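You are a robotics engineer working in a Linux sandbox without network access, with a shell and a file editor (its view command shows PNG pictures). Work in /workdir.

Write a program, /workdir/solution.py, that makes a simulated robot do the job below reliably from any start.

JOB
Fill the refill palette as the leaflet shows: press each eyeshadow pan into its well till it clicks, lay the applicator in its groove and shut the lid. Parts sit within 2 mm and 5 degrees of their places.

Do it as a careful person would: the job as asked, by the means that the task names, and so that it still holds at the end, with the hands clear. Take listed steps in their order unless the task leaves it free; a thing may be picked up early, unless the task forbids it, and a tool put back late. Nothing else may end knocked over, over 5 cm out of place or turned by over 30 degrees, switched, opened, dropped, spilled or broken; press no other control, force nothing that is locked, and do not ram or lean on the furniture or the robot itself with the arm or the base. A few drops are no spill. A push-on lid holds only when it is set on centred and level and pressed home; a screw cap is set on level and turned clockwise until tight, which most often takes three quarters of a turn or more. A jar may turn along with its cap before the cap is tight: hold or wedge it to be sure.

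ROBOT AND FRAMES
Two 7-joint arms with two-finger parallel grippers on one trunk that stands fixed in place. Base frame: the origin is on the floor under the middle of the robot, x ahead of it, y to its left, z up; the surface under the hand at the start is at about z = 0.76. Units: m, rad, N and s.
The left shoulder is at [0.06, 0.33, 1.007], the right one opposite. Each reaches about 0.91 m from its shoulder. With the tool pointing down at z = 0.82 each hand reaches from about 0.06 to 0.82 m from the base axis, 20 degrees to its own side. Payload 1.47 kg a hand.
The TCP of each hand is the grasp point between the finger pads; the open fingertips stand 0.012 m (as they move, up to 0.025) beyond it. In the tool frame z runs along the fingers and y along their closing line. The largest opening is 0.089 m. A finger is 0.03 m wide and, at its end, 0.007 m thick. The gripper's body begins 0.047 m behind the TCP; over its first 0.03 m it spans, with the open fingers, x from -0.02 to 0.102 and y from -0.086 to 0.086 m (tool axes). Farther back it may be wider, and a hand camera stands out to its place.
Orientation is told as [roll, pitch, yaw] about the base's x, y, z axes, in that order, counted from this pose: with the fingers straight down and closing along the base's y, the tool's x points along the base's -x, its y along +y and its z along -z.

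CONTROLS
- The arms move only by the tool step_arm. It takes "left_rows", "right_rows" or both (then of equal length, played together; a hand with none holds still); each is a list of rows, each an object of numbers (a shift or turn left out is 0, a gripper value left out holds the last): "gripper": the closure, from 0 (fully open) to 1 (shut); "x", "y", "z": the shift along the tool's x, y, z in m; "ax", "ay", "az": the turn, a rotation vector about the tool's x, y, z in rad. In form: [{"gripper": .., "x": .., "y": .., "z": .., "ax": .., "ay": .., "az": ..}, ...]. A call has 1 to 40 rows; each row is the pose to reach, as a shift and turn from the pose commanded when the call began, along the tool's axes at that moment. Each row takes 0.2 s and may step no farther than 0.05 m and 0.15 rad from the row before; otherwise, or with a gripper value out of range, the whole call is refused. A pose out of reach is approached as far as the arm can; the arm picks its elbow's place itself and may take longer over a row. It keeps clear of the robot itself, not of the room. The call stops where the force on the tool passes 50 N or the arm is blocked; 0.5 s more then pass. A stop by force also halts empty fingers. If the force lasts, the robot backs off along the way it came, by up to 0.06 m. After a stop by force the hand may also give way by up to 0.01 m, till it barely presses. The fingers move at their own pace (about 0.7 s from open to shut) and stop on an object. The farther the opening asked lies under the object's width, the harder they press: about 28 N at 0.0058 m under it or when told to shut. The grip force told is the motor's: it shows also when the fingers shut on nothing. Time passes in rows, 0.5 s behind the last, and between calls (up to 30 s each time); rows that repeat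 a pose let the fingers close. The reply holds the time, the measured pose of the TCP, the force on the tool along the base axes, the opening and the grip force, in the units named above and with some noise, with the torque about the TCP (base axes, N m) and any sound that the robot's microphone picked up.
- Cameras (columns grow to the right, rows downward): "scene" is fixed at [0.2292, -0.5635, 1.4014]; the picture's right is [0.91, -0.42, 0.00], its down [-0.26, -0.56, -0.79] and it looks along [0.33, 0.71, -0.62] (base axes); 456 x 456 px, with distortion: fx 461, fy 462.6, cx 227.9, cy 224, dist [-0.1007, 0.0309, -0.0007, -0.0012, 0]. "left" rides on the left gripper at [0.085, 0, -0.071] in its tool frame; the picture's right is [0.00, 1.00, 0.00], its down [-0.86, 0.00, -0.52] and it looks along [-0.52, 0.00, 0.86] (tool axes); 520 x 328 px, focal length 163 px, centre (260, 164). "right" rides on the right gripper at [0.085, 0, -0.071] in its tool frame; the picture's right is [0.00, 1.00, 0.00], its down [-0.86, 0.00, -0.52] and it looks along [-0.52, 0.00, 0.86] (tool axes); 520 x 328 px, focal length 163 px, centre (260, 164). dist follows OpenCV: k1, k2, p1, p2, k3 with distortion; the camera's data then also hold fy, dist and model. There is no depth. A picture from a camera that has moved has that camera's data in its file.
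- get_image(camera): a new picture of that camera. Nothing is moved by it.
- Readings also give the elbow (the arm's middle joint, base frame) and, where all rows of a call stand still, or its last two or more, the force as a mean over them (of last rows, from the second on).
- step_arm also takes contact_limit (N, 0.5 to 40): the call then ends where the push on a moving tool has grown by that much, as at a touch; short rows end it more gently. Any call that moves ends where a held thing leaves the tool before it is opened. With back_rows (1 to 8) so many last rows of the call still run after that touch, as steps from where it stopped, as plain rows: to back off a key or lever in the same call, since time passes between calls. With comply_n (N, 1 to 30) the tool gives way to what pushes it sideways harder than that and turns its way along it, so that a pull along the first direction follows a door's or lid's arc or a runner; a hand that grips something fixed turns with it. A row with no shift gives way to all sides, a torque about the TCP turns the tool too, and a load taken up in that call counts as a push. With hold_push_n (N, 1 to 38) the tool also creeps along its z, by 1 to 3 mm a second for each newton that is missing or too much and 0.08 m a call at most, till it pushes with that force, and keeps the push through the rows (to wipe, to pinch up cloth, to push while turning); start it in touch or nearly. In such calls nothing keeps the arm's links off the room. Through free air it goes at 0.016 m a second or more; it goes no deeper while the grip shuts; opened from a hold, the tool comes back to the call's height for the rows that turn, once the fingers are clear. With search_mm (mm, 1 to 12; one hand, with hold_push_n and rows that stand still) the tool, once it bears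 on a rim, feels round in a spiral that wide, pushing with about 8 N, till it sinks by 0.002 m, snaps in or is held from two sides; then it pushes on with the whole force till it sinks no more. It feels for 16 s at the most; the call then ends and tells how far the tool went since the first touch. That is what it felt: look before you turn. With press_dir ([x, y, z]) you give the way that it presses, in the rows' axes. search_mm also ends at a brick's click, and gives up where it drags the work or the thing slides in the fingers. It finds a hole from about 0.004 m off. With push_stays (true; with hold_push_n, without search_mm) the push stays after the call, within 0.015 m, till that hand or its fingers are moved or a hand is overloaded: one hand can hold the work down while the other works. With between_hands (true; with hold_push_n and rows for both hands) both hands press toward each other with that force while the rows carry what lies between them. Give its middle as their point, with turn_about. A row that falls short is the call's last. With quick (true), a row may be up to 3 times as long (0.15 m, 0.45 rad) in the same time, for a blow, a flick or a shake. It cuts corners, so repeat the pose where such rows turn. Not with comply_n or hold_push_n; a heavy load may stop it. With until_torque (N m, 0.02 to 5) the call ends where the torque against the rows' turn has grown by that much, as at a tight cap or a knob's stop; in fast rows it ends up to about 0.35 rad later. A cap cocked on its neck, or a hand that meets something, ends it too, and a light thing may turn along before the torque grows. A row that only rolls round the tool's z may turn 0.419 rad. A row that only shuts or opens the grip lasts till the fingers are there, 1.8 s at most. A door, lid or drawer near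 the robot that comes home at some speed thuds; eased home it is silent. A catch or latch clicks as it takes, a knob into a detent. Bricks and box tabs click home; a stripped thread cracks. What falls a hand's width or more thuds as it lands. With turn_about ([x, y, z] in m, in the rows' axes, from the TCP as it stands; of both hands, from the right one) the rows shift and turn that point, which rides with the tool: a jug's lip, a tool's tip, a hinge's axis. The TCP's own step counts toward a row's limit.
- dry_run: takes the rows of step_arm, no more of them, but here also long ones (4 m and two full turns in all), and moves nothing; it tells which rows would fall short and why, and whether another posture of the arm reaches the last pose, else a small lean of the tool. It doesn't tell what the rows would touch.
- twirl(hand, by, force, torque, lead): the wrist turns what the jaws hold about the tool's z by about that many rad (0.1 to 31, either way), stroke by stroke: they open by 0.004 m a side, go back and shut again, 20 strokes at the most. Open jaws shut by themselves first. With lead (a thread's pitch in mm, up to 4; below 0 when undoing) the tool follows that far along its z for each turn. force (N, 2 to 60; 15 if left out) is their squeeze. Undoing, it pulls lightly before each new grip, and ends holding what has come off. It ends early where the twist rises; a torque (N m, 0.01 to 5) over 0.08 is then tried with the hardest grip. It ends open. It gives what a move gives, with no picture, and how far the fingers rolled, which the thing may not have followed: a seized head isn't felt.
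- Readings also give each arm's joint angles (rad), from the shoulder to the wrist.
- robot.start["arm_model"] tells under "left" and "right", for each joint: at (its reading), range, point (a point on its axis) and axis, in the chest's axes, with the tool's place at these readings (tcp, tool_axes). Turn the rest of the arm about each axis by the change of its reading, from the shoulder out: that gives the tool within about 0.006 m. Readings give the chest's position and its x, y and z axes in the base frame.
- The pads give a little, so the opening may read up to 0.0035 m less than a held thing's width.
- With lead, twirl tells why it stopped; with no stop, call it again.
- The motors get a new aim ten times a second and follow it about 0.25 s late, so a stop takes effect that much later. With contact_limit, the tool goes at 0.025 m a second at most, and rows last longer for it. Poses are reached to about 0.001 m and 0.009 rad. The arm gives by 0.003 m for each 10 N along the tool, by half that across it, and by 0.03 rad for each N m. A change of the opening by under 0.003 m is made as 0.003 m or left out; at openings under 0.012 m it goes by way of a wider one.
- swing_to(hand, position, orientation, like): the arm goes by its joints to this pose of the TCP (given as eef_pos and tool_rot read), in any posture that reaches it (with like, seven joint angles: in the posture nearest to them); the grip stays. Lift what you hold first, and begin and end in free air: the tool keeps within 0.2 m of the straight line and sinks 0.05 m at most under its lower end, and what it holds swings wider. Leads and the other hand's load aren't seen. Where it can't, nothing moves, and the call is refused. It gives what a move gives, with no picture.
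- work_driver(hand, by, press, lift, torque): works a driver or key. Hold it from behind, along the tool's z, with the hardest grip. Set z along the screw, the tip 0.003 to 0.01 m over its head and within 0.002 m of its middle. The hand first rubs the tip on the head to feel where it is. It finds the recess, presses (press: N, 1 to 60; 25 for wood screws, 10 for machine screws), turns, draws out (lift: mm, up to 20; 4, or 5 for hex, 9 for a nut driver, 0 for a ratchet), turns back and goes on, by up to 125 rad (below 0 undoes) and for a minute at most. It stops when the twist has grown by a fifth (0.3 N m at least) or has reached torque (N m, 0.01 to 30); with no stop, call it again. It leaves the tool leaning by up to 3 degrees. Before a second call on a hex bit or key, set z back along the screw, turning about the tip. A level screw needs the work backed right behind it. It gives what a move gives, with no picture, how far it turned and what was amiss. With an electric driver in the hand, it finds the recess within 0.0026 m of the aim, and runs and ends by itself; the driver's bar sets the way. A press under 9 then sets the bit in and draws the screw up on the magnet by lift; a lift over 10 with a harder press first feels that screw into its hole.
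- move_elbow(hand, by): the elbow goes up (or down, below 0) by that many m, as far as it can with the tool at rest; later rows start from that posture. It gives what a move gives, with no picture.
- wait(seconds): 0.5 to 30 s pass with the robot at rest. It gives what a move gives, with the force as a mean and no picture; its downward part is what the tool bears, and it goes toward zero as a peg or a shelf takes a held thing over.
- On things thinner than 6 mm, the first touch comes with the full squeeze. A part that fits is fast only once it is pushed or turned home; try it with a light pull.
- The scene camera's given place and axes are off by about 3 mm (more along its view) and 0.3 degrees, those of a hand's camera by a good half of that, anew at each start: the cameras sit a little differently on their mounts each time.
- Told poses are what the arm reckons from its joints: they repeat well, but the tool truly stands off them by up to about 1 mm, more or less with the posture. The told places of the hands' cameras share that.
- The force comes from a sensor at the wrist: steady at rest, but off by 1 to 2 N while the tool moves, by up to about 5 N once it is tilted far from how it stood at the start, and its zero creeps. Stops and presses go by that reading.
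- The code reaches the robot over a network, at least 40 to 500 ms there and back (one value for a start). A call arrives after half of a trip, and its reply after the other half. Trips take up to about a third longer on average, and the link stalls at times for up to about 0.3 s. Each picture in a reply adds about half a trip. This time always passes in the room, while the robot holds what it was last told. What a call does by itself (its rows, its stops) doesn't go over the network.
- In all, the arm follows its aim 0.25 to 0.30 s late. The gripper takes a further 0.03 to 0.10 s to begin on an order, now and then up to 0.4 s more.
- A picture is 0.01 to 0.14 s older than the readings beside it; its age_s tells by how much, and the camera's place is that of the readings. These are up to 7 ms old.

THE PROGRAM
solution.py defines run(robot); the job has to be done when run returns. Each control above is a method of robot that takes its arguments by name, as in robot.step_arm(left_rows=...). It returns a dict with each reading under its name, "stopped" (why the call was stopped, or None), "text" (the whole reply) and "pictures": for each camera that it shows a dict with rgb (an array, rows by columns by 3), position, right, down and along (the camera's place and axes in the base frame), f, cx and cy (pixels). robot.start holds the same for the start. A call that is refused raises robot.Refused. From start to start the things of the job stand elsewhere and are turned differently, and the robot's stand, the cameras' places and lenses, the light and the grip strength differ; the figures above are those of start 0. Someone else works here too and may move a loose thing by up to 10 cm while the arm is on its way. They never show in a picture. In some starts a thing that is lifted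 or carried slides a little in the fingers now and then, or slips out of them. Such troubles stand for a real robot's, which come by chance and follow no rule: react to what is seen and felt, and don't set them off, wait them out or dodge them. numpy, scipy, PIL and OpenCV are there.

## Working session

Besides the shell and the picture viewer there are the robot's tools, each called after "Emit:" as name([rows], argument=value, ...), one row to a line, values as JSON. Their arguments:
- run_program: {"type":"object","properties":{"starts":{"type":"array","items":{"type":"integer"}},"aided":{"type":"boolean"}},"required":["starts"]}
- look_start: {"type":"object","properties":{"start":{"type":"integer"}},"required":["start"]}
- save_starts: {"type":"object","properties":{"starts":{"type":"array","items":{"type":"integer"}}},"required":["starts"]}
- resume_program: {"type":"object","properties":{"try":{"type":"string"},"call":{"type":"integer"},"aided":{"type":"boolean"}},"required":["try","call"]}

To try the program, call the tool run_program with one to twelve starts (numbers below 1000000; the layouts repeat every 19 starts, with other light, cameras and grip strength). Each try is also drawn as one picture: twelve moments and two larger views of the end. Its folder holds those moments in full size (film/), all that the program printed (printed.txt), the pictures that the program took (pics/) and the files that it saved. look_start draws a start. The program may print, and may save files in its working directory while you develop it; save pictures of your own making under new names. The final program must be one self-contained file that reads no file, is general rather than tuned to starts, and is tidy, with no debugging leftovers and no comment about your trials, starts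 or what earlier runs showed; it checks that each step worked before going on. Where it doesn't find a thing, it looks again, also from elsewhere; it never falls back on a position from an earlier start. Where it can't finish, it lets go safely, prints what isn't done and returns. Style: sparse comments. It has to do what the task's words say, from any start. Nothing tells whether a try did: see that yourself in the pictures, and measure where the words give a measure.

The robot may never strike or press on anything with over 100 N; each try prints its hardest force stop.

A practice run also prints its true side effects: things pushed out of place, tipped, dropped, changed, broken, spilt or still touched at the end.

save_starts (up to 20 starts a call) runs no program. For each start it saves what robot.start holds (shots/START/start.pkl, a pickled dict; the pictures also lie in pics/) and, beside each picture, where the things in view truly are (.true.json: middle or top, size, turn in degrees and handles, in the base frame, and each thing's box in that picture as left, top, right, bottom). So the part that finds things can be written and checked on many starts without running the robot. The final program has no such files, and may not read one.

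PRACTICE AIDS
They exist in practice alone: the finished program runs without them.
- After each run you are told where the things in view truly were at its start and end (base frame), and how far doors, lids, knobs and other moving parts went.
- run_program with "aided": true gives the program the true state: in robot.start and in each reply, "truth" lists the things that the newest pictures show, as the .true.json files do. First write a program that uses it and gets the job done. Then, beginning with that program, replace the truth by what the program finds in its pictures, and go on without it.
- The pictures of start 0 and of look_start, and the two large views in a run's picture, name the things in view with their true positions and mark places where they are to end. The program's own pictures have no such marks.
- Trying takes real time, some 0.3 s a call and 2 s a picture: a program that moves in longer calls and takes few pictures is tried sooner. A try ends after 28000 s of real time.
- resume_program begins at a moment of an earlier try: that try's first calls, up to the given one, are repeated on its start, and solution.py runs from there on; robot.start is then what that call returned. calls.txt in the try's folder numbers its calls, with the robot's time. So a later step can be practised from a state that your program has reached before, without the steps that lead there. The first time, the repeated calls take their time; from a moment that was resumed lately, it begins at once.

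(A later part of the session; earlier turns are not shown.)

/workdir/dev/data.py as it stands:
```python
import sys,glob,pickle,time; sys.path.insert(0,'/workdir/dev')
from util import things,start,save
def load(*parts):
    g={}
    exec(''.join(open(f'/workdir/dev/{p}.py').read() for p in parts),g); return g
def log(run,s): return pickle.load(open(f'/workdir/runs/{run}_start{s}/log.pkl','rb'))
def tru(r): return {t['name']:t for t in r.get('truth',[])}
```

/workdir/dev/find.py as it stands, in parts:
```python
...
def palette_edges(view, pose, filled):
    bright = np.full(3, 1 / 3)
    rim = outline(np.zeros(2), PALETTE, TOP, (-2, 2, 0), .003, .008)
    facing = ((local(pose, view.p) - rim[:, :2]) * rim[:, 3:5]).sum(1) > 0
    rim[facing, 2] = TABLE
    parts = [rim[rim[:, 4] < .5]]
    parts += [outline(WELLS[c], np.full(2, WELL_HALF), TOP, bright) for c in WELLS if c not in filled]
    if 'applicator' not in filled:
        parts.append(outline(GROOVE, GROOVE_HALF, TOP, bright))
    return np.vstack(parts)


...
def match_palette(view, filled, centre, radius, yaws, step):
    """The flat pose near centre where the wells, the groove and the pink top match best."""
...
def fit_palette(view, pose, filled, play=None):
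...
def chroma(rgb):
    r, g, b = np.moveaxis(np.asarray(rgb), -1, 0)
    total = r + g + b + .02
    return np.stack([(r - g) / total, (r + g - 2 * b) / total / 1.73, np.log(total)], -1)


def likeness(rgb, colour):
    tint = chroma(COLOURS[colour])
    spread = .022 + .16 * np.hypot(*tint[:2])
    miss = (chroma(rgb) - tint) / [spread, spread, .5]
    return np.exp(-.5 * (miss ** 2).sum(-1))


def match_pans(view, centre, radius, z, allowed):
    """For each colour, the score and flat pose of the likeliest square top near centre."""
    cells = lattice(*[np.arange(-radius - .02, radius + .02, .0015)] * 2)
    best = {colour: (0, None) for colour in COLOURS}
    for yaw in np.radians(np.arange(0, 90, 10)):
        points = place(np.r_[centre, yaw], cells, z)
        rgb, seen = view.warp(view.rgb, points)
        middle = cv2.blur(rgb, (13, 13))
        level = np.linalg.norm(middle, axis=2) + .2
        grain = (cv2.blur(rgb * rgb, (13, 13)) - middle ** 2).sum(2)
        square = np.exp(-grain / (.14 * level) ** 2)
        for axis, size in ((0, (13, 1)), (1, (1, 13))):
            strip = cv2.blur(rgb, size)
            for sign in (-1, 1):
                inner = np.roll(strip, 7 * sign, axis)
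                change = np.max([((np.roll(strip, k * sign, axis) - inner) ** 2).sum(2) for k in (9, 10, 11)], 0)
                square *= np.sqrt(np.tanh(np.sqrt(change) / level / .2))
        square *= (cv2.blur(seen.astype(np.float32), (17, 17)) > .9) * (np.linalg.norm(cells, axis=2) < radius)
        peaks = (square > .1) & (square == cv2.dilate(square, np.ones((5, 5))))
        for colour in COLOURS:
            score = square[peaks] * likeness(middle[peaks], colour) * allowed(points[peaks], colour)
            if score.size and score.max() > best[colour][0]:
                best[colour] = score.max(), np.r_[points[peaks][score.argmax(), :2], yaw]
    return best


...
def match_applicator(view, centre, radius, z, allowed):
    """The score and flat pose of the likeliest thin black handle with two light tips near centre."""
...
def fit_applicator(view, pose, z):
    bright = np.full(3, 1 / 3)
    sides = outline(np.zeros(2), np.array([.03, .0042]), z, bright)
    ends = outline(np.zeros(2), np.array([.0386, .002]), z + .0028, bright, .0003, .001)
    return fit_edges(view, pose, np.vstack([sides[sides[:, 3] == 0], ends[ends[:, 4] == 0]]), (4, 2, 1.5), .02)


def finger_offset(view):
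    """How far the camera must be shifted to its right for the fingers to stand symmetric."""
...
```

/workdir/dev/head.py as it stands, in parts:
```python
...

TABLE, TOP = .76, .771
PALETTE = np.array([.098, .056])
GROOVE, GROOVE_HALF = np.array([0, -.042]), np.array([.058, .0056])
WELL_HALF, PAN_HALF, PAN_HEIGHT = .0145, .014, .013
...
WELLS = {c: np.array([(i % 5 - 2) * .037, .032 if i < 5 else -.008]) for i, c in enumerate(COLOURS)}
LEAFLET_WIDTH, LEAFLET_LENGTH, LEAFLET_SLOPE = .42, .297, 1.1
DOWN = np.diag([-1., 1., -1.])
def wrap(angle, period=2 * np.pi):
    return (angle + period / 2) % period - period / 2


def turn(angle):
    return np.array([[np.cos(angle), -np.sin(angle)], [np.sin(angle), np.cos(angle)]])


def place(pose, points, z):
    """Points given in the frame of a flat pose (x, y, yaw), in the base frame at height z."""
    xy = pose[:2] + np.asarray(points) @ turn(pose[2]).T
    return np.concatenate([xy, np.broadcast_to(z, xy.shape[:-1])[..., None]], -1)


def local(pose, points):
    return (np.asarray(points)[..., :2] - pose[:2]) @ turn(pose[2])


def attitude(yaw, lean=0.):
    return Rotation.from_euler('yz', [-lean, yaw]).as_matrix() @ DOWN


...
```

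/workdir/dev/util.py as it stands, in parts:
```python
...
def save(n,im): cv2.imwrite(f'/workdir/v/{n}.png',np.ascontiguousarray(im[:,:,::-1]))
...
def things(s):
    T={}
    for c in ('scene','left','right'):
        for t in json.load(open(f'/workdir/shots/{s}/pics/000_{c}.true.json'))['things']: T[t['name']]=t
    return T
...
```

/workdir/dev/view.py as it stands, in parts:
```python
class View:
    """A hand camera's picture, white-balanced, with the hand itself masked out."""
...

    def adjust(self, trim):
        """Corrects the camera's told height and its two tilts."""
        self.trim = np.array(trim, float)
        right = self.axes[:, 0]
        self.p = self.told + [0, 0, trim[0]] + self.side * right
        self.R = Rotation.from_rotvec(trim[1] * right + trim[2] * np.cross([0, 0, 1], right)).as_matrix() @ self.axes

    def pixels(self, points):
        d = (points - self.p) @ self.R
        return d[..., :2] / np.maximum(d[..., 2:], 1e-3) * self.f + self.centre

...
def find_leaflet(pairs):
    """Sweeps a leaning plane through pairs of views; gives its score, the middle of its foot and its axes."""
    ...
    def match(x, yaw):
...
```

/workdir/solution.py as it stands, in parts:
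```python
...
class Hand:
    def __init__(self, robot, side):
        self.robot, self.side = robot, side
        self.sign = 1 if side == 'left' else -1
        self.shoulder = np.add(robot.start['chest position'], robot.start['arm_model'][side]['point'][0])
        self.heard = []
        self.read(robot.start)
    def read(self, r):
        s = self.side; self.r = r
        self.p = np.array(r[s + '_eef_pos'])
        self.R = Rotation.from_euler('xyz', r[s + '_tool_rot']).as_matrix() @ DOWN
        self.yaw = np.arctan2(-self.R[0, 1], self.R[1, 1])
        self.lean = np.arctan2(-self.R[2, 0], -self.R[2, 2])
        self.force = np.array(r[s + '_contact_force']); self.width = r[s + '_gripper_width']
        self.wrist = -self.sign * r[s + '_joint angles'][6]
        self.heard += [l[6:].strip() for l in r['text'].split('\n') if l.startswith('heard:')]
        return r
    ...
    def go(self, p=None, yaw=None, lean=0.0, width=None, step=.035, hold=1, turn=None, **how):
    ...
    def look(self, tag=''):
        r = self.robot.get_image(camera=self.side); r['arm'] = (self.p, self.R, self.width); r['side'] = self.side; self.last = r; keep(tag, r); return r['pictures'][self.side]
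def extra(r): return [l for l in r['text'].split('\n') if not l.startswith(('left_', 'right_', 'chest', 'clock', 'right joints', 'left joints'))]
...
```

```bash
cd /workdir; python - <<'E'
s=open('dev/view.py').read()
a=s.index("    def adjust"); b=s.index("    def pixels")
s=s[:a]+'''    def adjust(self, trim):
        """Corrects the camera's told height and its two tilts about the fingertips."""
        self.trim = np.array(trim, float)
        right, pivot = self.axes[:, 0], self.tool[0] + self.tool[1] @ [.015, 0, .016]
        tilt = Rotation.from_rotvec(trim[1] * right + trim[2] * np.cross([0, 0, 1], right)).as_matrix()
        self.p = pivot + tilt @ (self.told + self.side * right - pivot) + [0, 0, trim[0]]
        self.R = tilt @ self.axes

'''+s[b:]
open('dev/view.py','w').write(s)
E
cat > dev/hand.py <<'E'


def frame(pose):
    """The TCP's place and axes for a fingertip pose (x, y, z, yaw, lean)."""
    R = attitude(*pose[3:])
    return pose[:3] - TIP * R[:, 2], R


def at_height(pose, z):
    return np.r_[pose[:2], z, pose[3:]]


def between(poses, step=.04):
    way = [poses[0]]
    for a, b in zip(poses, poses[1:]):
        n = int(max(np.linalg.norm((b - a)[:3]) / step, np.linalg.norm((b - a)[3:]) / .125)) + 1
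        way += list(np.linspace(a, b, n + 1)[1:])
    return way


def hand_balls(width):
    """Spheres (x, y, z, radius) in the tool frame that cover the hand."""
    half = width / 2
    pair = [(x, half + y, z, r) for x in (-.008, .008)
            for y, z, r in ((.0035, .018, .007), (.006, 0, .01), (.008, -.02, .012))]
    pair += [(0, half + .022, -.045, .018), (0, .045, -.075, .02), (0, .018, -.07, .025)]
    single = [(0, 0, -.105, .045), (0, 0, -.16, .045), (0, 0, -.22, .055), (-.04, 0, -.12, .028),
              (.09, 0, -.075, .024), (.06, 0, -.11, .015)]
    return np.vstack([pair, np.array(pair) * [1, -1, 1, 1], single])


def box_distance(points, low, high):
    out = np.maximum(np.subtract(low, points), np.subtract(points, high))
    return np.linalg.norm(out.clip(0), axis=-1) + out.max(-1).clip(None, 0)


class Hand:
    def __init__(self, robot, side):
        self.robot, self.side = robot, side
        self.sign = 1 if side == 'left' else -1
        start = robot.start
        self.shoulder = start['chest position'] + np.dot(start['arm_model'][side]['point'][0], start['chest axes'])
        self.trim, self.white, self.offsets, self.heard = np.zeros(3), None, [], []
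        self.parked = False
        self.read(start)

    def read(self, reply):
        side = self.side
        self.p = np.array(reply[side + '_eef_pos'])
        R = self.R = Rotation.from_euler('xyz', reply[side + '_tool_rot']).as_matrix() @ DOWN
        self.pose = np.r_[self.p + TIP * R[:, 2], np.arctan2(-R[0, 1], R[1, 1]), np.arctan2(-R[2, 0], -R[2, 2])]
        self.force, self.width = np.array(reply[side + '_contact_force']), reply[side + '_gripper_width']
        self.wrist = -self.sign * reply[side + '_joint angles'][6]
        self.heard += [line for line in reply['text'].splitlines() if line.startswith('heard')]
        self.stopped = reply.get('stopped')
        self.reply = reply  #dbg

    def stretch(self, pose):
        """How long the arm must be from shoulder to wrist."""
        p, R = frame(pose)
        d = p - .2468 * R[:, 2] - self.shoulder
        along = d @ R[:, 2]
        return np.hypot(along, np.sqrt(d @ d - along ** 2) - .076)

    def twist(self, pose):
        """About where the last joint stands in that pose."""
        p, R = frame(pose)
        d = (p - self.shoulder) @ R
        return -np.arctan2(d[1], d[0])

    def near(self, pose):
        return np.r_[pose[:3], self.pose[3] + wrap(pose[3] - self.pose[3]), pose[4]]

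    def wound(self, pose):
        """The pose with its yaw counted the way round that the last joint can go."""
        pose = self.near(pose)
        miss = self.wrist - self.twist(pose) - (pose[3] - self.pose[3])
        pose[3] += 2 * np.pi * round(miss / (2 * np.pi))
        return pose

    def eased(self, pose):
        """The pose's frame, tilted outward where the arm would be too short otherwise."""
        R = attitude(*pose[3:])
        out = (pose[:3] - self.shoulder) * [1, 1, 0]
        tilt = max(self.stretch(pose) - REACH, 0) / .26
        R = Rotation.from_rotvec(np.cross([0, 0, -tilt], out / np.linalg.norm(out))).as_matrix() @ R
        return pose[:3] - TIP * R[:, 2], R

    def play(self, frames, width=None, **how):
        steps = [(self.p, self.R)]
        for p, R in frames:
            q, S = steps[-1]
            spin = Rotation.from_matrix(S.T @ R).as_rotvec()
            n = int(max(np.linalg.norm(p - q) / .048, np.linalg.norm(spin) / .145)) + 1
            steps += [(q + (p - q) * k / n, S @ Rotation.from_rotvec(spin * k / n).as_matrix()) for k in range(1, n + 1)]
        rows = []
        for p, R in steps[1:41]:
            row = np.r_[(p - self.p) @ self.R, Rotation.from_matrix(self.R.T @ R).as_rotvec()]
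            rows.append(dict(zip(('x', 'y', 'z', 'ax', 'ay', 'az'), row.tolist())))
            if width is not None:
                rows[-1]['gripper'] = float(np.clip(1 - width / .0895, 0, 1))
        self.read(self.robot.step_arm(**{self.side + '_rows': rows}, **how))
        trace(self, len(rows), how)  #dbg

    def move(self, *poses, width=None, step=.04, **how):
        """Goes through the poses; tells whether it arrived."""
        self.parked = False
        way = between([self.pose, *poses], step)[1:]
        way.append(way[-1])
        while way:
            count = sum(np.cumsum([abs(b[3] - a[3]) for a, b in zip([self.pose] + way, way[:34])]) < 2.9)
            self.play([self.eased(pose) for pose in way[:count]], width, **how)
            if self.stopped or np.linalg.norm(self.pose[:3] - way[count - 1][:3]) > .01:
                return False
            way = [pose - [0, 0, 0, way[count - 1][3] - self.near(way[count - 1])[3], 0] for pose in way[count:]]
        return np.linalg.norm(self.pose[:3] - poses[-1][:3]) < .004 and abs(wrap(self.pose[3] - poses[-1][3])) < .04

    def rise(self, z, **how):
        return self.move(at_height(self.pose, max(z, self.pose[2])), **how)

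    def still(self, rows, width=None, **how):
        self.play([(self.p, self.R)] * rows, width, **how)

    def look(self, tag=''):
        reply = self.robot.get_image(camera=self.side)
        picture = reply['pictures'][self.side]
        tool = self.p, self.R, self.width
        plain = View(picture, *tool, white=self.white)
        self.white = plain.white
        self.offsets.append(finger_offset(plain))
        view = View(picture, *tool, self.trim, np.median(self.offsets), self.white)
        keep(tag, self, reply, view)  #dbg
        return view
E
cat > dev/dbg.py <<'E'

import pickle, traceback
LOG, TRUE, OUT = [], {}, []
np.set_printoptions(precision=1, suppress=True, linewidth=200)
def note(*a): OUT.append(' '.join(map(str, a)))
def trace(h, n, how):
    r = h.reply
    extra = [l for l in r['text'].split('\n') if not l.startswith(('left_', 'right_', 'chest', 'clock', 'right joints', 'left joints'))]
    note(f"    {h.side[0]} t{r['clock']} n{n} {h.pose[:3]*1000} y{np.degrees(h.pose[3]):.1f} l{np.degrees(h.pose[4]):.1f} j{h.wrist:.2f} f{h.force} w{h.width*1000:.1f}", how or '', ' | '.join(extra)[:260])
def keep(tag, h, r, view):
    r = dict(r); r.update(arm=(h.p, h.R, h.width), side=h.side, trim=view.trim, shift=view.side, white=view.white, filled=list(JOB[0].filled), pal=JOB[0].palette)
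    LOG.append((tag, r)); note(f'  look {len(LOG)-1} {tag} side {view.side*1000:.1f}')
    for t in r.get('truth', []):
        n = t['name']
        if 'centre' not in t or not ('eyeshadow' in n or 'refill' in n): continue
        o = TRUE.get(n)
        if o and (np.linalg.norm(np.subtract(o['centre'], t['centre'])) > .004 or o.get('now') != t.get('now')): note('  TRUTH', n, o['centre'], '->', t['centre'], t.get('yaw'), t.get('tilt'), t.get('now', ''))
        TRUE[n] = t
def error(name, pose, *more):
    t = TRUE.get({'palette': 'refill palette', 'applicator': 'eyeshadow applicator'}.get(name, name + ' eyeshadow pan'))
    per = {'palette': 360, 'applicator': 180}.get(name, 90)
    note('  found', name, pose * [1000, 1000, 57.3], 'err', t and np.r_[(pose[:2] - t['centre'][:2]) * 1000, wrap(np.degrees(pose[2]) - t['yaw'], per)], *more)
def seat(name):
    t, p = TRUE.get('eyeshadow applicator' if name == 'applicator' else name + ' eyeshadow pan'), TRUE.get('refill palette')
    if t and p: note('  SEAT', name, (local(np.r_[p['centre'][:2], np.radians(p['yaw'])], t['centre']) - WELLS.get(name, GROOVE)) * 1000, t['centre'][2], t.get('tilt'))
JOB = []
def dump():
    with open('log.pkl', 'wb') as f: pickle.dump(LOG, f)
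    with open('trace.txt', 'w') as f: f.write('\n'.join(OUT) + '\n')
E
cat > dev/job.py <<'E'


class Unfinished(Exception):
    pass


class Job:
    def __init__(self, robot):
        self.hands = [Hand(robot, side) for side in ('left', 'right')]
        self.palette = self.home = self.leaflet = None
        self.things, self.filled = {}, []
        self.shut = False

    # Room to move

    def clearance(self, hand, poses, width, palette=None, lid=True):
        """The hand's least distance from the leaflet and the open lid."""
        palette = self.palette if palette is None else palette
        balls = hand_balls(width)
        points = np.array([p + balls[:, :3] @ R.T for p, R in map(hand.eased, poses)])
        foot, axes = self.leaflet
        reach = LEAFLET_WIDTH / 2 + .03
        gap = box_distance((points - foot) @ axes, (-reach, 0, 0), (reach, LEAFLET_LENGTH, .2))
        if lid and not self.shut:
            x, y = np.moveaxis(local(palette, points) - [0, PALETTE[1]], -1, 0)
            across = np.stack([y, points[..., 2] - TOP], -1) @ turn(np.pi - LID_OPEN)
            gap = np.minimum(gap, box_distance(np.dstack([x, across]), (-PALETTE[0], 0, -LID_THICK), (PALETTE[0], .116, 0)))
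        return (gap - balls[:, 3]).min()

    def park(self, hand):
        if not hand.parked:
            rest = hand.wound(np.array([.38, .42 * hand.sign, .95, -.9 * hand.sign, 0]))
            rest[3] = hand.pose[3] + np.clip(rest[3] - hand.pose[3], -1.5, 1.5)
            hand.parked = hand.move(at_height(hand.pose, max(HIGH, hand.pose[2])), rest)

    def travel(self, hand, goal, width=None, low=False):
        """Takes the hand to goal over the lid, or lower where the way is free."""
        for other in self.hands:
            if other is not hand:
                self.park(other)
        close = np.linalg.norm((goal - hand.pose)[:2]) < .03 and abs(wrap(goal[3] - hand.pose[3])) < .2
        goal = hand.near(goal) if close else hand.wound(goal)
        for z in (0 if close else .81 if low else HIGH, .83, .86, HIGH):
            way = [at_height(pose, max(z, pose[2])) for pose in (hand.pose, goal)]
            if self.clearance(hand, between(way, .015), width or hand.width) > (.003 if close else .02):
                break
        return hand.move(*way, goal, width=width)

    def spot(self, xy, z, yaw, lean=0., palette=None):
        palette = self.palette if palette is None else palette
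        return np.r_[place(palette, xy, z), palette[2] + yaw, lean]

    # Finding things

    def before_leaflet(self, points):
        foot, axes = self.leaflet
        d = (points - foot) @ axes
        return (d[..., 2] < -.01) | (abs(d[..., 0]) > LEAFLET_WIDTH / 2 + .03)

    def allowed(self, points, name):
        ok = self.before_leaflet(points)
        if name == 'applicator' and name not in self.filled:
            ok &= (abs(local(self.palette, points) - GROOVE) > GROOVE_HALF).any(-1)
        return ok

    def notice(self, view, centre, radius, z=TRAY):
        """The loose things that the view shows near centre, each with its score and flat pose."""
        found = match_pans(view, centre, radius, z + PAN_HEIGHT, self.allowed)
        found['applicator'] = match_applicator(view, centre, radius, z + .011, self.allowed)
        return {name: match for name, match in found.items() if match[0] > .38 and name not in self.filled}

    def survey(self):
        pairs = []
        for x, y, lean in ((.46, .13, .5), (.56, .17, .2)):
            for hand in self.hands:
                goal = hand.wound(np.array([x, y * hand.sign, .95, 0, lean]))
                hand.move(at_height(hand.pose, max(HIGH, hand.pose[2])), goal, width=0)
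            pairs.append([hand.look('survey') for hand in self.hands])
        score, *self.leaflet = find_leaflet(pairs)
        note('leaflet', score, self.leaflet[0] * 1000)  #dbg
        views = sum(pairs, [])
        self.palette = max((match_palette(view, (), np.array([.58, 0]), .25, ALL_WAYS, .002) for view in views),
                           key=lambda match: match[0])[1]
        scores = {}
        for view in views:
            for name, (score, pose) in self.notice(view, np.array([.6, 1.2 * view.p[1]]), .28).items():
                if score > scores.get(name, 0):
                    scores[name], self.things[name] = score, pose
        for name in scores: error(name, self.things[name], scores[name])  #dbg
        for hand in self.hands:
            if not self.inspect(hand, (.006, .012, .012)):
                raise Unfinished('the palette was not found')
        self.home = self.palette[:2]

    def see_palette(self, hand, view, play=(.001, .002, .002), wide=False):
        """Updates the palette's pose and the camera's trim from the view, if it shows the palette."""
        searches = [(.015, self.palette[2] + np.radians(np.arange(-6, 7, 2)), .001), (.13, ALL_WAYS, .002)]
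        for radius, yaws, step in searches[wide:]:
            view.adjust(hand.trim)
            score, pose = match_palette(view, self.filled, self.palette[:2], radius, yaws, step)
            pose, count, share = fit_palette(view, pose, self.filled, play)
            error('palette', pose, round(score), count, round(share, 2), view.trim * 1000)  #dbg
            if count > 80 and share > .65:
                self.palette, hand.trim = pose, view.trim
                return True
        view.adjust(hand.trim)
        return False

    def inspect(self, hand, play=(.001, .002, .002)):
        """Looks at the palette from above, from other sides too if need be."""
        for aside in (0, .05, -.05):
            out = self.palette[:2] - hand.shoulder[:2]
            yaw = np.arctan2(out[1], out[0]) + .4 * hand.sign
            xy = place(np.r_[self.palette[:2], yaw], (.02, aside), HIGH)
            goal = np.r_[xy, yaw, 0]
            while hand.stretch(goal) > REACH + .02 or self.clearance(hand, [goal], hand.width, lid=False) < .02:
                goal[:2] -= .01 * out / np.linalg.norm(out)
            self.travel(hand, goal)
            if self.see_palette(hand, hand.look('inspect'), play, wide=True):
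                return True
        return False

    def search(self, name):
        """Looks over the table from one place after another for a loose thing."""
        last = self.things.pop(name, None)
        stations = [(x, y) for x in (.6, .48, .68) for y in (.22, -.22, 0)]
        if last is not None:
            stations = [(last[0] - .02, last[1])] + sorted(stations, key=lambda xy: np.hypot(*(last[:2] - xy)))
        for x, y in stations:
            hand = self.hands[int(y < 0)]
            goal = np.array([x, y, HIGH + .02, 0, .1])
            while self.clearance(hand, [goal], .05) < .02 and goal[0] > .4:
                goal[0] -= .01
            self.travel(hand, goal, .05)
            view = hand.look('search ' + name)
            found = self.notice(view, goal[:2] - [.02, 0], .25)
            if name in found:
                self.things[name] = found[name][1]
                error(name, found[name][1], found[name][0])  #dbg
                return
        raise Unfinished(f'the {title(name)} was not found')

    # Sliding the palette

    def owner(self, name):
        return min(self.hands, key=lambda hand: np.linalg.norm(self.things[name][:2] - hand.shoulder[:2]))

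    def seat(self, hand, name, z, lean=0., palette=None):
        """The fingertips' pose over the place where the thing belongs."""
        if name in WELLS:
            return self.spot(WELLS[name], z, np.pi / 2, lean, palette)
        ways = [self.spot(GROOVE, z, yaw, lean, palette) for yaw in (0, np.pi)]
        return min(ways, key=lambda pose: attitude(pose[3])[0, 0] + 2 * (abs(hand.twist(pose)) > 2.9))

    def workable(self, hand, pose, width, palette=None):
        return hand.stretch(pose) < EASY_REACH and self.clearance(hand, [pose], width, palette, lid=False) > .012

    def make_room(self, hand, name, lean):
        """Draws the palette nearer if the hands cannot reach the places still to fill."""
        work = [(self.owner(n), n, 0.) for n in self.things if n != name] + [(hand, name, lean)]

        def fine(shift, work):
            palette = self.palette - [shift, 0, 0]
            return all(self.workable(h, self.seat(h, n, TOP, a, palette), .032, palette) for h, n, a in work)

        if not fine(0, work[-1:] if self.filled else work):
            shift = next((s for s in np.arange(.01, .25, .01) if fine(s, work)), .1)
            self.slide(self.palette[:2] - [shift + .01, 0])

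    def slide(self, target):
        """Takes the palette by its front wall, or by a pan once the groove is full, and slides it to target."""
        note('SLIDE', target * 1000)  #dbg
        if 'applicator' in self.filled:
            holds = [(WELLS[c], np.pi / 2) for c in WELLS]
            opening, depth, thickness = .032, TOP + .0025, 2 * PAN_HALF
        else:
            holds = [(np.array([x, -.0522]), yaw) for x in (-.03, 0, .03) for yaw in (0, np.pi)]
            opening, depth, thickness = .0135, TOP - .0035, .0085

        def trouble(hand, xy, yaw):
            ends = [self.spot(xy, depth, yaw, palette=pose) for pose in (self.palette, np.r_[target, self.palette[2]])]
            return (np.linalg.norm(xy) + 20 * max(max(map(hand.stretch, ends)) - .61, 0)
                    + (max(abs(hand.twist(pose)) for pose in ends) > 2.95)
                    + 20 * max(.025 - self.clearance(hand, ends, opening, lid=False), 0))

        for _ in range(4):
            hand, xy, yaw = min(((hand, *hold) for hand in self.hands for hold in holds), key=lambda c: trouble(*c))
            if not self.hover(hand, lambda: self.spot(xy, TOP + .025, yaw), opening):
                continue
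            goal = hand.near(self.spot(xy, depth, yaw))
            hand.move(at_height(goal, TOP + .011), step=.01)
            if hand.move(goal, step=.004, contact_limit=4) or hand.pose[2] < depth + .0015:
                hand.still(1, 0)
                if abs(hand.width - thickness) < .003:
                    hand.move(hand.pose + [*(target - self.palette[:2]), 0, 0, 0], step=.008, contact_limit=10)
                    self.palette = np.r_[hand.pose[:2] - turn(self.palette[2]) @ xy, self.palette[2]]
                hand.still(3, hand.width + .004)
            hand.rise(TOP + .025, step=.01)
            if self.see_palette(hand, hand.look('slid')) and np.linalg.norm(self.palette[:2] - target) < .01:
                return
        raise Unfinished('the palette could not be slid')

    def hover(self, hand, where, width=None, low=False):
        """Goes to a pose over the palette and finds the palette anew; gives the view if it still lies there."""
        goal = where()
        arrived = self.travel(hand, goal, width, low)
        view = hand.look('hover')
        if not self.see_palette(hand, view):
            if not self.inspect(hand):
                raise Unfinished('the palette was lost from sight')
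        elif arrived and np.linalg.norm((where() - goal)[:2]) < .012 and abs(wrap(where()[3] - goal[3])) < .15:
            return view

    # Picking and placing

    def grasp(self, name, pose, z):
        """The best hand and fingertip pose to take a thing."""
        turns = np.arange(4) * np.pi / 2 if name in WELLS else (0, np.pi)
        options = []
        for hand in self.hands:
            for yaw in pose[2] + np.add.outer(turns, (0, -.09, .09)).ravel():
                for lean in (0, .04, .08, .12, .16, .2, .25) if name in WELLS else (0,):
                    goal = np.r_[pose[:2], z + .008 * lean, yaw, lean]
                    if hand.stretch(goal) < REACH:
                        gap = self.clearance(hand, between([goal, at_height(goal, HIGH)], .02), .038)
                        twist = hand.twist(goal)
                        cost = (60 * max(.025 - gap, 0) + 4 * lean + 3 * abs(wrap(yaw - pose[2], np.pi / 2))
                                + (abs(twist) > 3) + 15 * max(hand.stretch(goal) - .62, 0) + (hand is not self.owner(name))
                                + .05 * abs(twist - hand.twist(self.seat(hand, name, TOP))))
                        options.append((cost, hand, goal))
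                        break
        if not options:
            raise Unfinished(f'the {title(name)} is out of reach')
        return min(options, key=lambda option: option[0])[1:]

    def pick(self, name):
        """Takes a thing; gives the hand, its lean and where the thing's middle lies from the fingertips."""
        pan = name in WELLS
        top, bite, opening, thickness = (TRAY + PAN_HEIGHT, .006, .038, .028) if pan else (TRAY + .011, .0015, .024, .0087)
        if name not in self.things:
            self.search(name)
        hand, goal = self.grasp(name, self.things[name], top - bite)
        self.make_room(hand, name, goal[4])
        arrived = self.travel(hand, at_height(goal, top + (.016 if pan else .04)), opening)
        view = hand.look('above ' + name)
        found = self.notice(view, goal[:2], .06 if pan else .04)
        if name not in found:
            return self.search(name)
        pose, count, share = (fit_pan if pan else fit_applicator)(view, found[name][1], top)
        error(name, pose, found[name][0], count, share)  #dbg
        self.things[name] = pose
        askew = wrap(pose[2] - goal[3], np.pi / 2 if pan else np.pi)
        if not arrived or np.linalg.norm(pose[:2] - goal[:2]) > .015 or abs(askew) > .25:
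            return None
        goal[:2], goal[3] = pose[:2], goal[3] + askew
        if abs(hand.twist(goal)) > 3:
            goal[3] -= askew
        goal = hand.near(goal)
        hand.move(at_height(goal, top + .006), step=.01)
        hand.move(goal, step=.004, contact_limit=5)
        if hand.pose[2] < goal[2] + .002:
            hand.still(1, 0)
            if abs(hand.width - thickness) < .003:
                hand.look('gripped ' + name)  #dbg
                return hand, goal[4], (np.r_[pose[:2], top] - hand.pose[:3]) @ hand.R * [1, 0, 1]
            hand.still(3, opening)
        hand.rise(top + .02, step=.01)

    def press_in(self, hand, colour, lean, held):
        for _ in range(4):
            view = self.hover(hand, lambda: self.seat(hand, colour, TOP + .023, lean), low=True)
            if hand.width < .02:
                return False
            if view:
                goal = hand.near(self.seat(hand, colour, TOP + PAN_HEIGHT + .002, lean))
                goal[:3] -= attitude(*goal[3:]) @ held
                hand.move(at_height(goal, goal[2] + .008), goal, step=.004)
                note('  aim', (goal - hand.pose)[:3] @ hand.R * 1000)  #dbg
                hand.heard.clear()
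                hand.still(9, hold_push_n=24, search_mm=4, press_dir=(-hand.R[2]).tolist())
                top = hand.pose[:3] + hand.R @ held
                note('  PRESS', colour, hand.side, (top - place(self.palette, WELLS[colour], TOP + .008)) @ hand.R * 1000, hand.heard)  #dbg
                if any('snap' in sound for sound in hand.heard) or top[2] < TOP + .009:
                    hand.still(3, .0315)
                    hand.rise(TOP + .03, step=.01)
                    view = hand.look('seated ' + colour)
                    seat(colour)  #dbg
                    self.filled.append(colour)
                    self.see_palette(hand, view)
                    return True
                hand.rise(TOP + .023, step=.01)
        raise Unfinished(f'the {colour} pan did not go into its well')

    def lay_in(self, hand, name, lean, held):
        for _ in range(4):
            view = self.hover(hand, lambda: self.seat(hand, name, TOP + .025), low=True)
            if hand.width < .005:
                return False
            if view:
                goal = hand.near(self.seat(hand, name, TOP + .0005))
                goal[:2] -= (attitude(*goal[3:]) @ held)[:2]
                hand.move(at_height(goal, TOP + .014), at_height(goal, TOP + .009), step=.004)
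                hand.move(goal, step=.002, contact_limit=3)
                hand.still(4, hand.width + .005)
                hand.rise(TOP + .05, step=.01)
                view = hand.look('laid')
                seat(name)  #dbg
                self.filled.append(name)
                self.see_palette(hand, view)
                pose, count, share = fit_applicator(view, np.r_[place(self.palette, GROOVE, 0)[:2], self.palette[2]], TOP - .0005)
                error(name, pose, count, share, (local(self.palette, pose) - GROOVE) * 1000)  #dbg
                return True
        raise Unfinished('the applicator did not go into its groove')

    def fill(self, name):
        note('==', name)  #dbg
        for _ in range(10):
            taken = self.pick(name)
            if taken:
                if (self.press_in if name in WELLS else self.lay_in)(taken[0], name, *taken[1:]):
                    del self.things[name]
                    return
                note('  LOST', name)  #dbg
                self.things[name][:2] = taken[0].pose[:2]
                self.search(name)
        raise Unfinished(f'the {title(name)} could not be put in')

    # The lid

    def lid_way(self, x, yaw):
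        """The open fingers straddle the lid's free edge and follow it down."""
        def edge(angle, lift):
            y, z = PALETTE[1] - LID_LENGTH * np.cos(angle), TOP + LID_LENGTH * np.sin(angle)
            return self.spot((x, y + np.interp(angle, [1.3, LID_OPEN], [.018, .006])), z + lift, yaw)

        return [edge(LID_OPEN, .02)] + [edge(angle, -.012) for angle in np.linspace(LID_OPEN, .42, 12)]

    def shut_lid(self):
        note('== lid')  #dbg

        def trouble(hand, x, yaw):
            way = self.lid_way(x, yaw)
            return (abs(x) + 5 * max(max(map(hand.stretch, way)) - .6, 0) + (max(abs(hand.twist(p)) for p in way) > 2.9)
                    + 20 * max(.03 - self.clearance(hand, way, .045, lid=False), 0))

        hand, x, yaw = min(((hand, x, yaw) for hand in self.hands for x in (-.06, -.03, .03, .06) for yaw in (0, np.pi)),
                           key=lambda c: trouble(*c))
        note('  lid by', hand.side, x, yaw, trouble(hand, x, yaw))  #dbg
        self.hover(hand, lambda: self.lid_way(x, yaw)[0], .045)
        way = [hand.near(pose) for pose in self.lid_way(x, yaw)]
        hand.move(way[0])
        hand.move(way[1], step=.005, contact_limit=4)
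        for k in range(2, 13, 2):  #dbg
            hand.move(*way[k:k + 2], step=.008, contact_limit=8)  #dbg
            hand.look('lid')  #dbg
        hand.move(at_height(hand.pose + [*turn(self.palette[2]) @ [0, -.02], 0, 0, 0], TOP + .035), step=.005, contact_limit=4)
        hand.look('lid')  #dbg
        self.shut = True
        goal = hand.near(self.spot((0, -.047), TOP + .035, yaw))
        hand.move(goal, width=0)
        hand.move(at_height(goal, TOP + .005), step=.003, contact_limit=2)
        for push in (4, 8, 12, 16, 22):
            hand.heard.clear()
            hand.still(4, hold_push_n=push)
            hand.look('push')  #dbg
            if hand.heard:
                break
        hand.rise(TOP + .06)
        hand.look('shut')  #dbg

    def work(self):
        self.survey()
        for name in (*WELLS, 'applicator'):
            self.fill(name)
        away = self.palette[:2] - self.home
        if np.linalg.norm(away) > .035:
            self.slide(self.home + .025 * away / np.linalg.norm(away))
        self.shut_lid()


def title(name):
    return name + ' pan' if name in WELLS else name


def run(robot):
    job = Job(robot)
    JOB.append(job)  #dbg
    try:
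        job.work()
        print('done')
    except (Unfinished, robot.Refused) as trouble:
        print('not finished:', trouble)
    finally:  #dbg
        dump()  #dbg
    for hand in job.hands:
        job.park(hand)
E
python - <<'E'
s=open('/workdir/dev/head.py').read()
s=s.replace("TABLE, TOP = .76, .771","TABLE, TRAY, TOP = .76, .764, .771")
s=s.replace("DOWN = ","LID_OPEN, LID_LENGTH, LID_THICK = np.radians(105), .112, .012\nTIP, HIGH, REACH, EASY_REACH = .025, .91, .643, .63\nALL_WAYS = np.radians(np.arange(0, 360, 4))\nDOWN = ")
open('/workdir/dev/head.py','w').write(s)
E
cat > build.sh <<'E'
cd /workdir/dev
if [ "$1" = final ]; then cat head.py view.py find.py hand.py job.py | grep -v '#dbg' > ../solution.py; else cat head.py dbg.py view.py find.py hand.py job.py > ../solution.py; fi
python -m py_compile ../solution.py
E
sh build.sh
```

```text
(no output)
```

Emit:
run_program(starts=[30], aided=true)

```text
start 30: the program ran to its end; ended at 170 s after 57 calls; force stops 0; side effects: none; picture: runs/010_start30/film.png
truly, at the start (base frame, m): refill palette middle [0.602, -0.021, 0.765], turned -88.0 degrees; eyeshadow applicator middle [0.571, 0.205, 0.775], turned -70.0 degrees; cream eyeshadow pan middle [0.647, -0.23, 0.77], turned -82.0 degrees; yellow eyeshadow pan middle [0.604, 0.249, 0.77], turned -60.0 degrees; orange eyeshadow pan middle [0.596, -0.264, 0.77], turned -89.0 degrees; red eyeshadow pan middle [0.646, 0.291, 0.77], turned -81.0 degrees; pink eyeshadow pan middle [0.652, -0.284, 0.77], turned -75.0 degrees; green eyeshadow pan middle [0.643, -0.175, 0.77], turned -89.0 degrees; teal eyeshadow pan middle [0.665, 0.239, 0.77], turned -74.0 degrees; blue eyeshadow pan middle [0.591, -0.204, 0.77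], turned -96.0 degrees; purple eyeshadow pan middle [0.624, 0.192, 0.77], turned -81.0 degrees; brown eyeshadow pan middle [0.684, 0.187, 0.77], turned -67.0 degrees; little powder bowl middle [0.61, 0.46, 0.776], turned -90.0 degrees; right refill tray middle [0.599, -0.234, 0.765], turned -85.0 degrees; stopwatch lanyard middle [0.583, -0.389, 0.763]; knotted lanyard hank middle [0.618, -0.382, 0.767], turned -98.0 degrees
truly, at the end (base frame, m): refill palette middle [0.602, -0.021, 0.765], turned -88.0 degrees; eyeshadow applicator middle [0.571, 0.205, 0.775], turned -70.0 degrees; cream eyeshadow pan middle [0.647, -0.23, 0.77], turned -82.0 degrees; yellow eyeshadow pan middle [0.604, 0.249, 0.77], turned -60.0 degrees; orange eyeshadow pan middle [0.596, -0.264, 0.77], turned -89.0 degrees; red eyeshadow pan middle [0.646, 0.291, 0.77], turned -81.0 degrees; pink eyeshadow pan middle [0.652, -0.284, 0.77], turned -75.0 degrees; green eyeshadow pan middle [0.643, -0.175, 0.77], turned -89.0 degrees; teal eyeshadow pan middle [0.665, 0.239, 0.77], turned -74.0 degrees; blue eyeshadow pan middle [0.591, -0.204, 0.77], turned -96.0 degrees; purple eyeshadow pan middle [0.624, 0.192, 0.77], turned -81.0 degrees; brown eyeshadow pan middle [0.684, 0.187, 0.77], turned -67.0 degrees; stopwatch lanyard middle [0.574, -0.46, 0.762]; stopwatch lanyard middle [0.578, -0.452, 0.763]; stopwatch lanyard middle [0.583, -0.389, 0.763]; whistle middle [0.589, -0.416, 0.769], turned -100.0 degrees
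truly, parts that move: refill palette lid turns from 0 (shut) to 105 (open) degrees: 105 at the start, 105 to 105 on the way, 105 at the end
not finished: the cream pan could not be put in
```

```bash
cd /workdir; head -60 runs/010_start30/trace.txt | cut -c1-230
```

```text
    l t6.1 n24 [464.7 413.3 972.9] y-162.3 l13.1 j-0.09 f[-0.1 -0.1 -0.3] w0.0  
    l t11.5 n23 [459.6 180.8 953.8] y35.1 l26.2 j1.78 f[ 0.4 -0.1 -0.3] w0.0  
    l t13.5 n6 [460.5 130.2 950.8] y-0.0 l29.0 j2.36 f[-0.1  0.   0.1] w0.0  
    r t16.1 n6 [ 460.2 -129.8  950. ] y0.1 l28.6 j-1.96 f[ 0.2 -0.1 -0.1] w0.0  
  look 0 survey side -1.4
  look 1 survey side 2.2
    l t18.6 n5 [560.1 170.  948.5] y0.1 l11.1 j2.76 f[0.2 0.  0. ] w0.0  
    r t20.5 n5 [ 559.8 -170.   950.5] y-0.2 l11.4 j-2.84 f[-0.5 -0.4 -0.2] w0.0  
  look 2 survey side -1.4
  look 3 survey side 2.3
leaflet 217.28338178992271 [ 731. -124.  760.]
  found yellow [604.6 248.6  30. ] err [ 0.6 -0.4  0. ] 0.893441112776749
  found red [645.8 288.4  10. ] err [-0.2 -2.6  1. ] 0.8992747521169951
  found teal [665.5 237.6  20. ] err [ 0.5 -1.4  4. ] 0.8429363064557606
  found purple [624.  192.1   0. ] err [ 0.   0.1 -9. ] 0.8892915415076925
  found brown [683.9 186.9  20. ] err [-0.1 -0.1 -3. ] 0.8995824893920732
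  found applicator [572.3 203.6 108. ] err [ 1.3 -1.4 -2. ] 0.55331016
  found cream [ 649.1 -229.1   10. ] err [2.1 0.9 2. ] 0.7468016198908368
  found orange [ 598.5 -264.2    0. ] err [ 2.5 -0.2 -1. ] 0.8440056048190078
  found pink [ 653.9 -283.4   20. ] err [1.9 0.6 5. ] 0.6176621529619492
  found green [ 645.  -174.2    0. ] err [ 2.   0.8 -1. ] 0.8382212275753688
  found blue [ 593.3 -204.6   80. ] err [ 2.3 -0.6 -4. ] 0.880241288915756
    r t40.6 n15 [ 380.7 -420.7  948.4] y-86.0 l-0.2 j-1.42 f[ 0.2 -0.6  0.3] w0.0  
    l t43.2 n9 [623.7 -23.5 909.9] y-10.0 l0.2 j2.69 f[-0.3 -0.2  0.4] w0.0  
  look 4 inspect side -1.3
  found palette [604.5 -22.3 271.8] err [ 2.5 -1.3 -0.2] 713 713 0.92 [ 1.2 -8.5  3.4]
    l t48.1 n15 [378.8 419.4 950.6] y76.0 l-0.1 j2.00 f[ 0.  -0.2  0. ] w0.0  
    r t52.1 n16 [624.5 -20.2 908.7] y6.6 l-0.0 j-3.01 f[-0.1  0.   0.1] w0.0  
  look 5 inspect side 2.2
  found palette [605.8 -21.3 271.8] err [ 3.8 -0.3 -0.2] 712 722 0.94 [ 0.2 -5.6  0.1]
== cream
    r t57.6 n18 [ 648.5 -229.   792.3] y-80.1 l-0.1 j-2.05 f[-0.2 -0.4  0. ] w38.0  
  look 6 above cream side 2.1
    r t62.4 n17 [ 628.9 -229.   930.3] y0.0 l5.7 j-3.06 f[-0.2  0.   0.3] w50.1  
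  look 7 search cream side 1.9
  found cream [ 650.3 -229.5   10. ] err [3.3 0.5 2. ] 0.7769968215876408
    r t68.8 n17 [ 649.9 -230.   792.7] y-79.8 l0.2 j-1.84 f[-0.1 -0.2  0.8] w38.0  
  look 8 above cream side 1.8
    r t73.7 n17 [ 630.8 -229.5  930.3] y-0.1 l5.7 j-3.06 f[-0.2 -0.2  0.5] w50.1  
  look 9 search cream side 1.7
  found cream [ 650.  -230.1   10. ] err [ 3.  -0.1  2. ] 0.7806750762823663
    r t80.3 n17 [ 650.2 -230.8  793. ] y-80.0 l0.1 j-1.84 f[ 0.2 -0.1  0.8] w38.0  
  look 10 above cream side 1.6
    r t85.1 n17 [ 629.9 -229.7  930.1] y-0.0 l5.7 j-3.05 f[-0.2  0.   0.5] w50.1  
  look 11 search cream side 1.6
  found cream [ 649.4 -229.2   10. ] err [2.4 0.8 2. ] 0.7991884701126264
    r t91.5 n17 [ 648.7 -229.5  792.6] y-79.9 l-0.0 j-1.84 f[-0.1  0.   0.3] w38.0  
  look 12 above cream side 1.6
    r t96.4 n17 [ 629.8 -229.   929.9] y-0.1 l5.7 j-3.06 f[0.  0.  0.4] w50.1  
  look 13 search cream side 1.6
  found cream [ 649.1 -229.9   10. ] err [2.1 0.1 2. ] 0.8012496910477304
    r t102.9 n17 [ 649.1 -230.7  793.1] y-80.0 l-0.1 j-1.84 f[-0.5  0.1  0.4] w38.0  
  look 14 above cream side 1.6
    r t107.9 n17 [ 629.2 -228.3  930.8] y-0.1 l5.6 j-3.05 f[-0.1 -0.1  0.4] w50.1  
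  look 15 search cream side 1.6
  found cream [ 650.1 -228.7   10. ] err [3.1 1.3 2. ] 0.7862391016016365
    r t114.2 n17 [ 650.5 -228.7  792.1] y-79.8 l-0.1 j-1.84 f[ 0.1 -0.5  0.4] w38.0  
  look 16 above cream side 1.6
    r t119.0 n17 [ 630.  -228.4  930.4] y-0.1 l5.9 j-3.05 f[-0.3 -0.2  0.3] w50.1  
  look 17 search cream side 1.6
```

```bash
cd /workdir; cat >> dev/data.py <<'E'
def mk(g,r): return g['View'](r['pictures'][r['side']],*r['arm'],r['trim'],r['shift'],r['white'])
def crop(v,box=(100,230,180,340),k=3,mask=True):
    import cv2,numpy as np
    im=(v.rgb*150).clip(0,255); 
    if mask: im[...,0]+=50*(1-v.free)
    return cv2.resize(im[box[0]:box[1],box[2]:box[3]].clip(0,255).astype(np.uint8),None,fx=k,fy=k,interpolation=cv2.INTER_CUBIC)
E
cat > t.py <<'E'
from dev.data import *
G=load('head','view','find'); globals().update(G)
L=log('010',30)
v=mk(G,L[6][1]); 
print(match_pans(v,np.array([.648,-.229]),.06,.777,lambda p,c:1))
save('a',np.hstack([crop(v,(0,328,0,520),1.5,False)[:490],crop(v,k=3.77)[:490]]))
E
python t.py
```

```text
{'cream': (np.float64(0.22859114953503853), array([ 0.64663815, -0.23279412,  0.17453293])), 'yellow': (np.float64(4.777052901934597e-05), array([ 0.64881116, -0.22784154,  0.17453293])), 'orange': (np.float64(5.1707205011036825e-05), array([ 0.65280026, -0.28501748,  0.17453293])), 'red': (np.float64(0.00013155319297212777), array([ 0.65280026, -0.28501748,  0.17453293])), 'pink': (np.float64(0.5898552908457557), array([ 0.65297137, -0.28359199,  0.34906585])), 'green': (np.float64(0.18151293308023775), array([ 0.64264905, -0.17561819,  0.17453293])), 'teal': (np.float64(0.0002927385931802271), array([ 0.5939694 , -0.20348149,  1.22173048])), 'blue': (np.float64(0.261442560471955), array([ 0.5935, -0.204 ,  0.    ])), 'purple':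 (np.float64(0.0016711888922181285), array([ 0.65280026, -0.28501748,  0.17453293])), 'brown': (np.float64(0.0022716975922456037), array([ 0.66973909, -0.18065321,  0.52359878]))}
```

View /workdir/v/a.png

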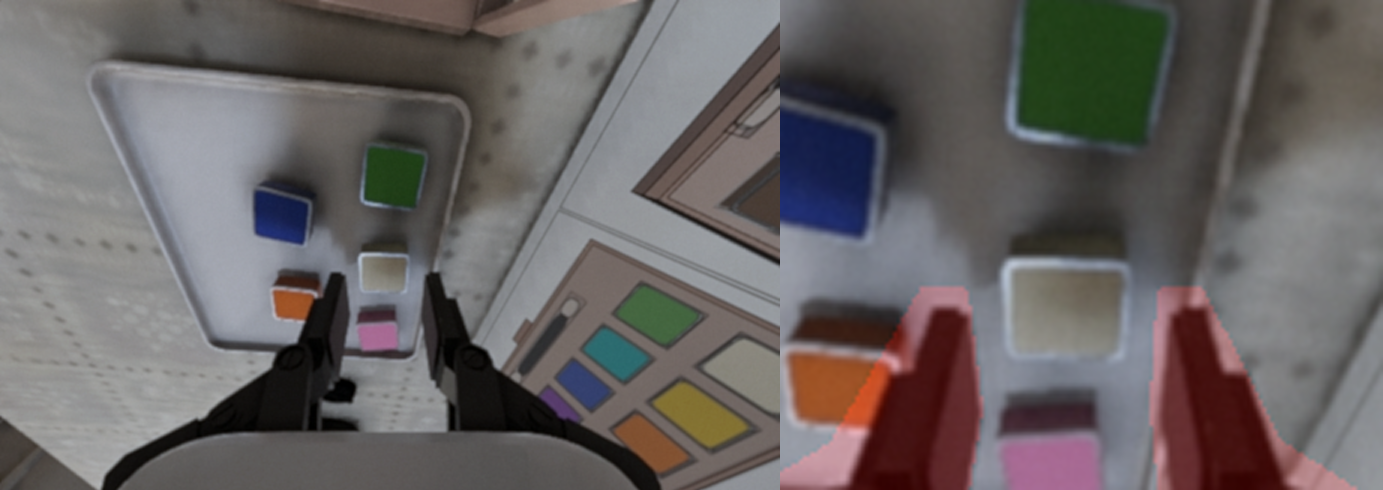

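```bash
cd /workdir; python - <<'E'
s=open('dev/find.py').read()
a=s.index("def likeness"); b=s.index("def match_pans")
s=s[:a]+'''def likeness(rgb):
    """How well colours match each pan's, allowing for the hand's warm shadow."""
    tints = chroma(list(COLOURS.values()))
    miss = chroma(rgb)[:, None] - tints
    shade = (-miss[..., 2]).clip(0, .9)
    spread = .022 + .17 * np.hypot(*tints.T[:2]) + .04 * shade
    far = (miss[..., 0] ** 2 + (miss[..., 1] - .03 * shade) ** 2) / spread ** 2 + ((miss[..., 2] + .7 * shade) / .45) ** 2
    return np.exp(-far / 2) * (far == far.min(1, keepdims=True))


'''+s[b:]
s=s.replace("""        for colour in COLOURS:
            score = square[peaks] * likeness(middle[peaks], colour) * allowed(points[peaks], colour)
""","""        for colour, alike in zip(COLOURS, likeness(middle[peaks]).T):
            score = square[peaks] * alike * allowed(points[peaks], colour)
""").replace("(.14 * level)","(.16 * level)")
open('dev/find.py','w').write(s)
s=open('dev/job.py').read()
s=s.replace("(.006, .012, .012)","(.006, .0002, .0002)").replace("(.001, .002, .002)","(.001, .0001, .0001)")
s=s.replace("top + (.016 if pan else .04)","top + .035")
s=s.replace("""        if name not in found:
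            return self.search(name)
""","""        cheat(found, name, goal)  #dbg
        if name not in found:
            return self.search(name)
""")
open('dev/job.py','w').write(s)
open('dev/dbg.py','a').write('''
def cheat(found, name, goal):
    t = truth_of(name)
    if name not in found and t and np.hypot(*(goal[:2] - t['centre'][:2])) < .03:
        note('  CHEAT', name); found[name] = 0, np.r_[t['centre'][:2], np.radians(t['yaw'])]
def truth_of(name): return TRUE.get({'palette': 'refill palette', 'applicator': 'eyeshadow applicator'}.get(name, name + ' eyeshadow pan'))
''')
E
cat > t.py <<'E'
from dev.data import *
G=load('head','view','find'); globals().update(G)
L=log('010',30)
for i in (6,7):
    v=mk(G,L[i][1]); 
    print({k:round(x[0],2) for k,x in match_pans(v,np.array([.648,-.229]),.06,.777,lambda p,c:1).items()})
E
python t.py; sh build.sh
```

```text
{'cream': np.float64(0.47), 'yellow': 0, 'orange': 0, 'red': 0, 'pink': np.float64(0.61), 'green': np.float64(0.73), 'teal': 0, 'blue': np.float64(0.54), 'purple': 0, 'brown': 0}
{'cream': np.float64(0.79), 'yellow': 0, 'orange': np.float64(0.93), 'red': 0, 'pink': np.float64(0.56), 'green': np.float64(0.78), 'teal': 0, 'blue': np.float64(0.94), 'purple': 0, 'brown': 0}
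```

Emit:
run_program(starts=[30], aided=true)

```text
start 30: the program ran to its end; ended at 512 s after 200 calls; force stops 0; side effects: none; picture: runs/011_start30/film.png
truly, at the start (base frame, m): refill palette middle [0.602, -0.021, 0.765], turned -88.0 degrees; eyeshadow applicator middle [0.571, 0.205, 0.775], turned -70.0 degrees; cream eyeshadow pan middle [0.647, -0.23, 0.77], turned -82.0 degrees; yellow eyeshadow pan middle [0.604, 0.249, 0.77], turned -60.0 degrees; orange eyeshadow pan middle [0.596, -0.264, 0.77], turned -89.0 degrees; red eyeshadow pan middle [0.646, 0.291, 0.77], turned -81.0 degrees; pink eyeshadow pan middle [0.652, -0.284, 0.77], turned -75.0 degrees; green eyeshadow pan middle [0.643, -0.175, 0.77], turned -89.0 degrees; teal eyeshadow pan middle [0.665, 0.239, 0.77], turned -74.0 degrees; blue eyeshadow pan middle [0.591, -0.204, 0.77], turned -96.0 degrees; purple eyeshadow pan middle [0.624, 0.192, 0.77], turned -81.0 degrees; brown eyeshadow pan middle [0.684, 0.187, 0.77], turned -67.0 degrees; little powder bowl middle [0.61, 0.46, 0.776], turned -90.0 degrees; right refill tray middle [0.599, -0.234, 0.765], turned -85.0 degrees; stopwatch lanyard middle [0.583, -0.389, 0.763]; knotted lanyard hank middle [0.618, -0.382, 0.767], turned -98.0 degrees
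truly, at the end (base frame, m): refill palette middle [0.551, 0.027, 0.765], turned -89.0 degrees; eyeshadow applicator middle [0.509, 0.026, 0.77], turned -88.0 degrees; cream eyeshadow pan middle [0.582, 0.101, 0.774], turned 1.0 degrees; yellow eyeshadow pan middle [0.582, 0.064, 0.774], turned -89.0 degrees; orange eyeshadow pan middle [0.583, 0.028, 0.773], turned 1.0 degrees; red eyeshadow pan middle [0.584, -0.009, 0.773], turned -88.0 degrees; pink eyeshadow pan middle [0.584, -0.047, 0.774], turned 1.0 degrees; green eyeshadow pan middle [0.542, 0.1, 0.774], turned -89.0 degrees; teal eyeshadow pan middle [0.542, 0.064, 0.773], turned -89.0 degrees; blue eyeshadow pan middle [0.543, 0.027, 0.774], turned -88.0 degrees; purple eyeshadow pan middle [0.544, -0.01, 0.774], turned -88.0 degrees; brown eyeshadow pan middle [0.545, -0.047, 0.774], turned -88.0 degrees; stopwatch lanyard middle [0.574, -0.46, 0.762]; stopwatch lanyard middle [0.578, -0.452, 0.763]; stopwatch lanyard middle [0.583, -0.389, 0.763]; whistle middle [0.589, -0.416, 0.769], turned -100.0 degrees
truly, parts that move: refill palette lid turns from 0 (shut) to 105 (open) degrees: 105 at the start, 104.7 to 105 on the way, 105 at the end
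not finished: the palette could not be slid
```

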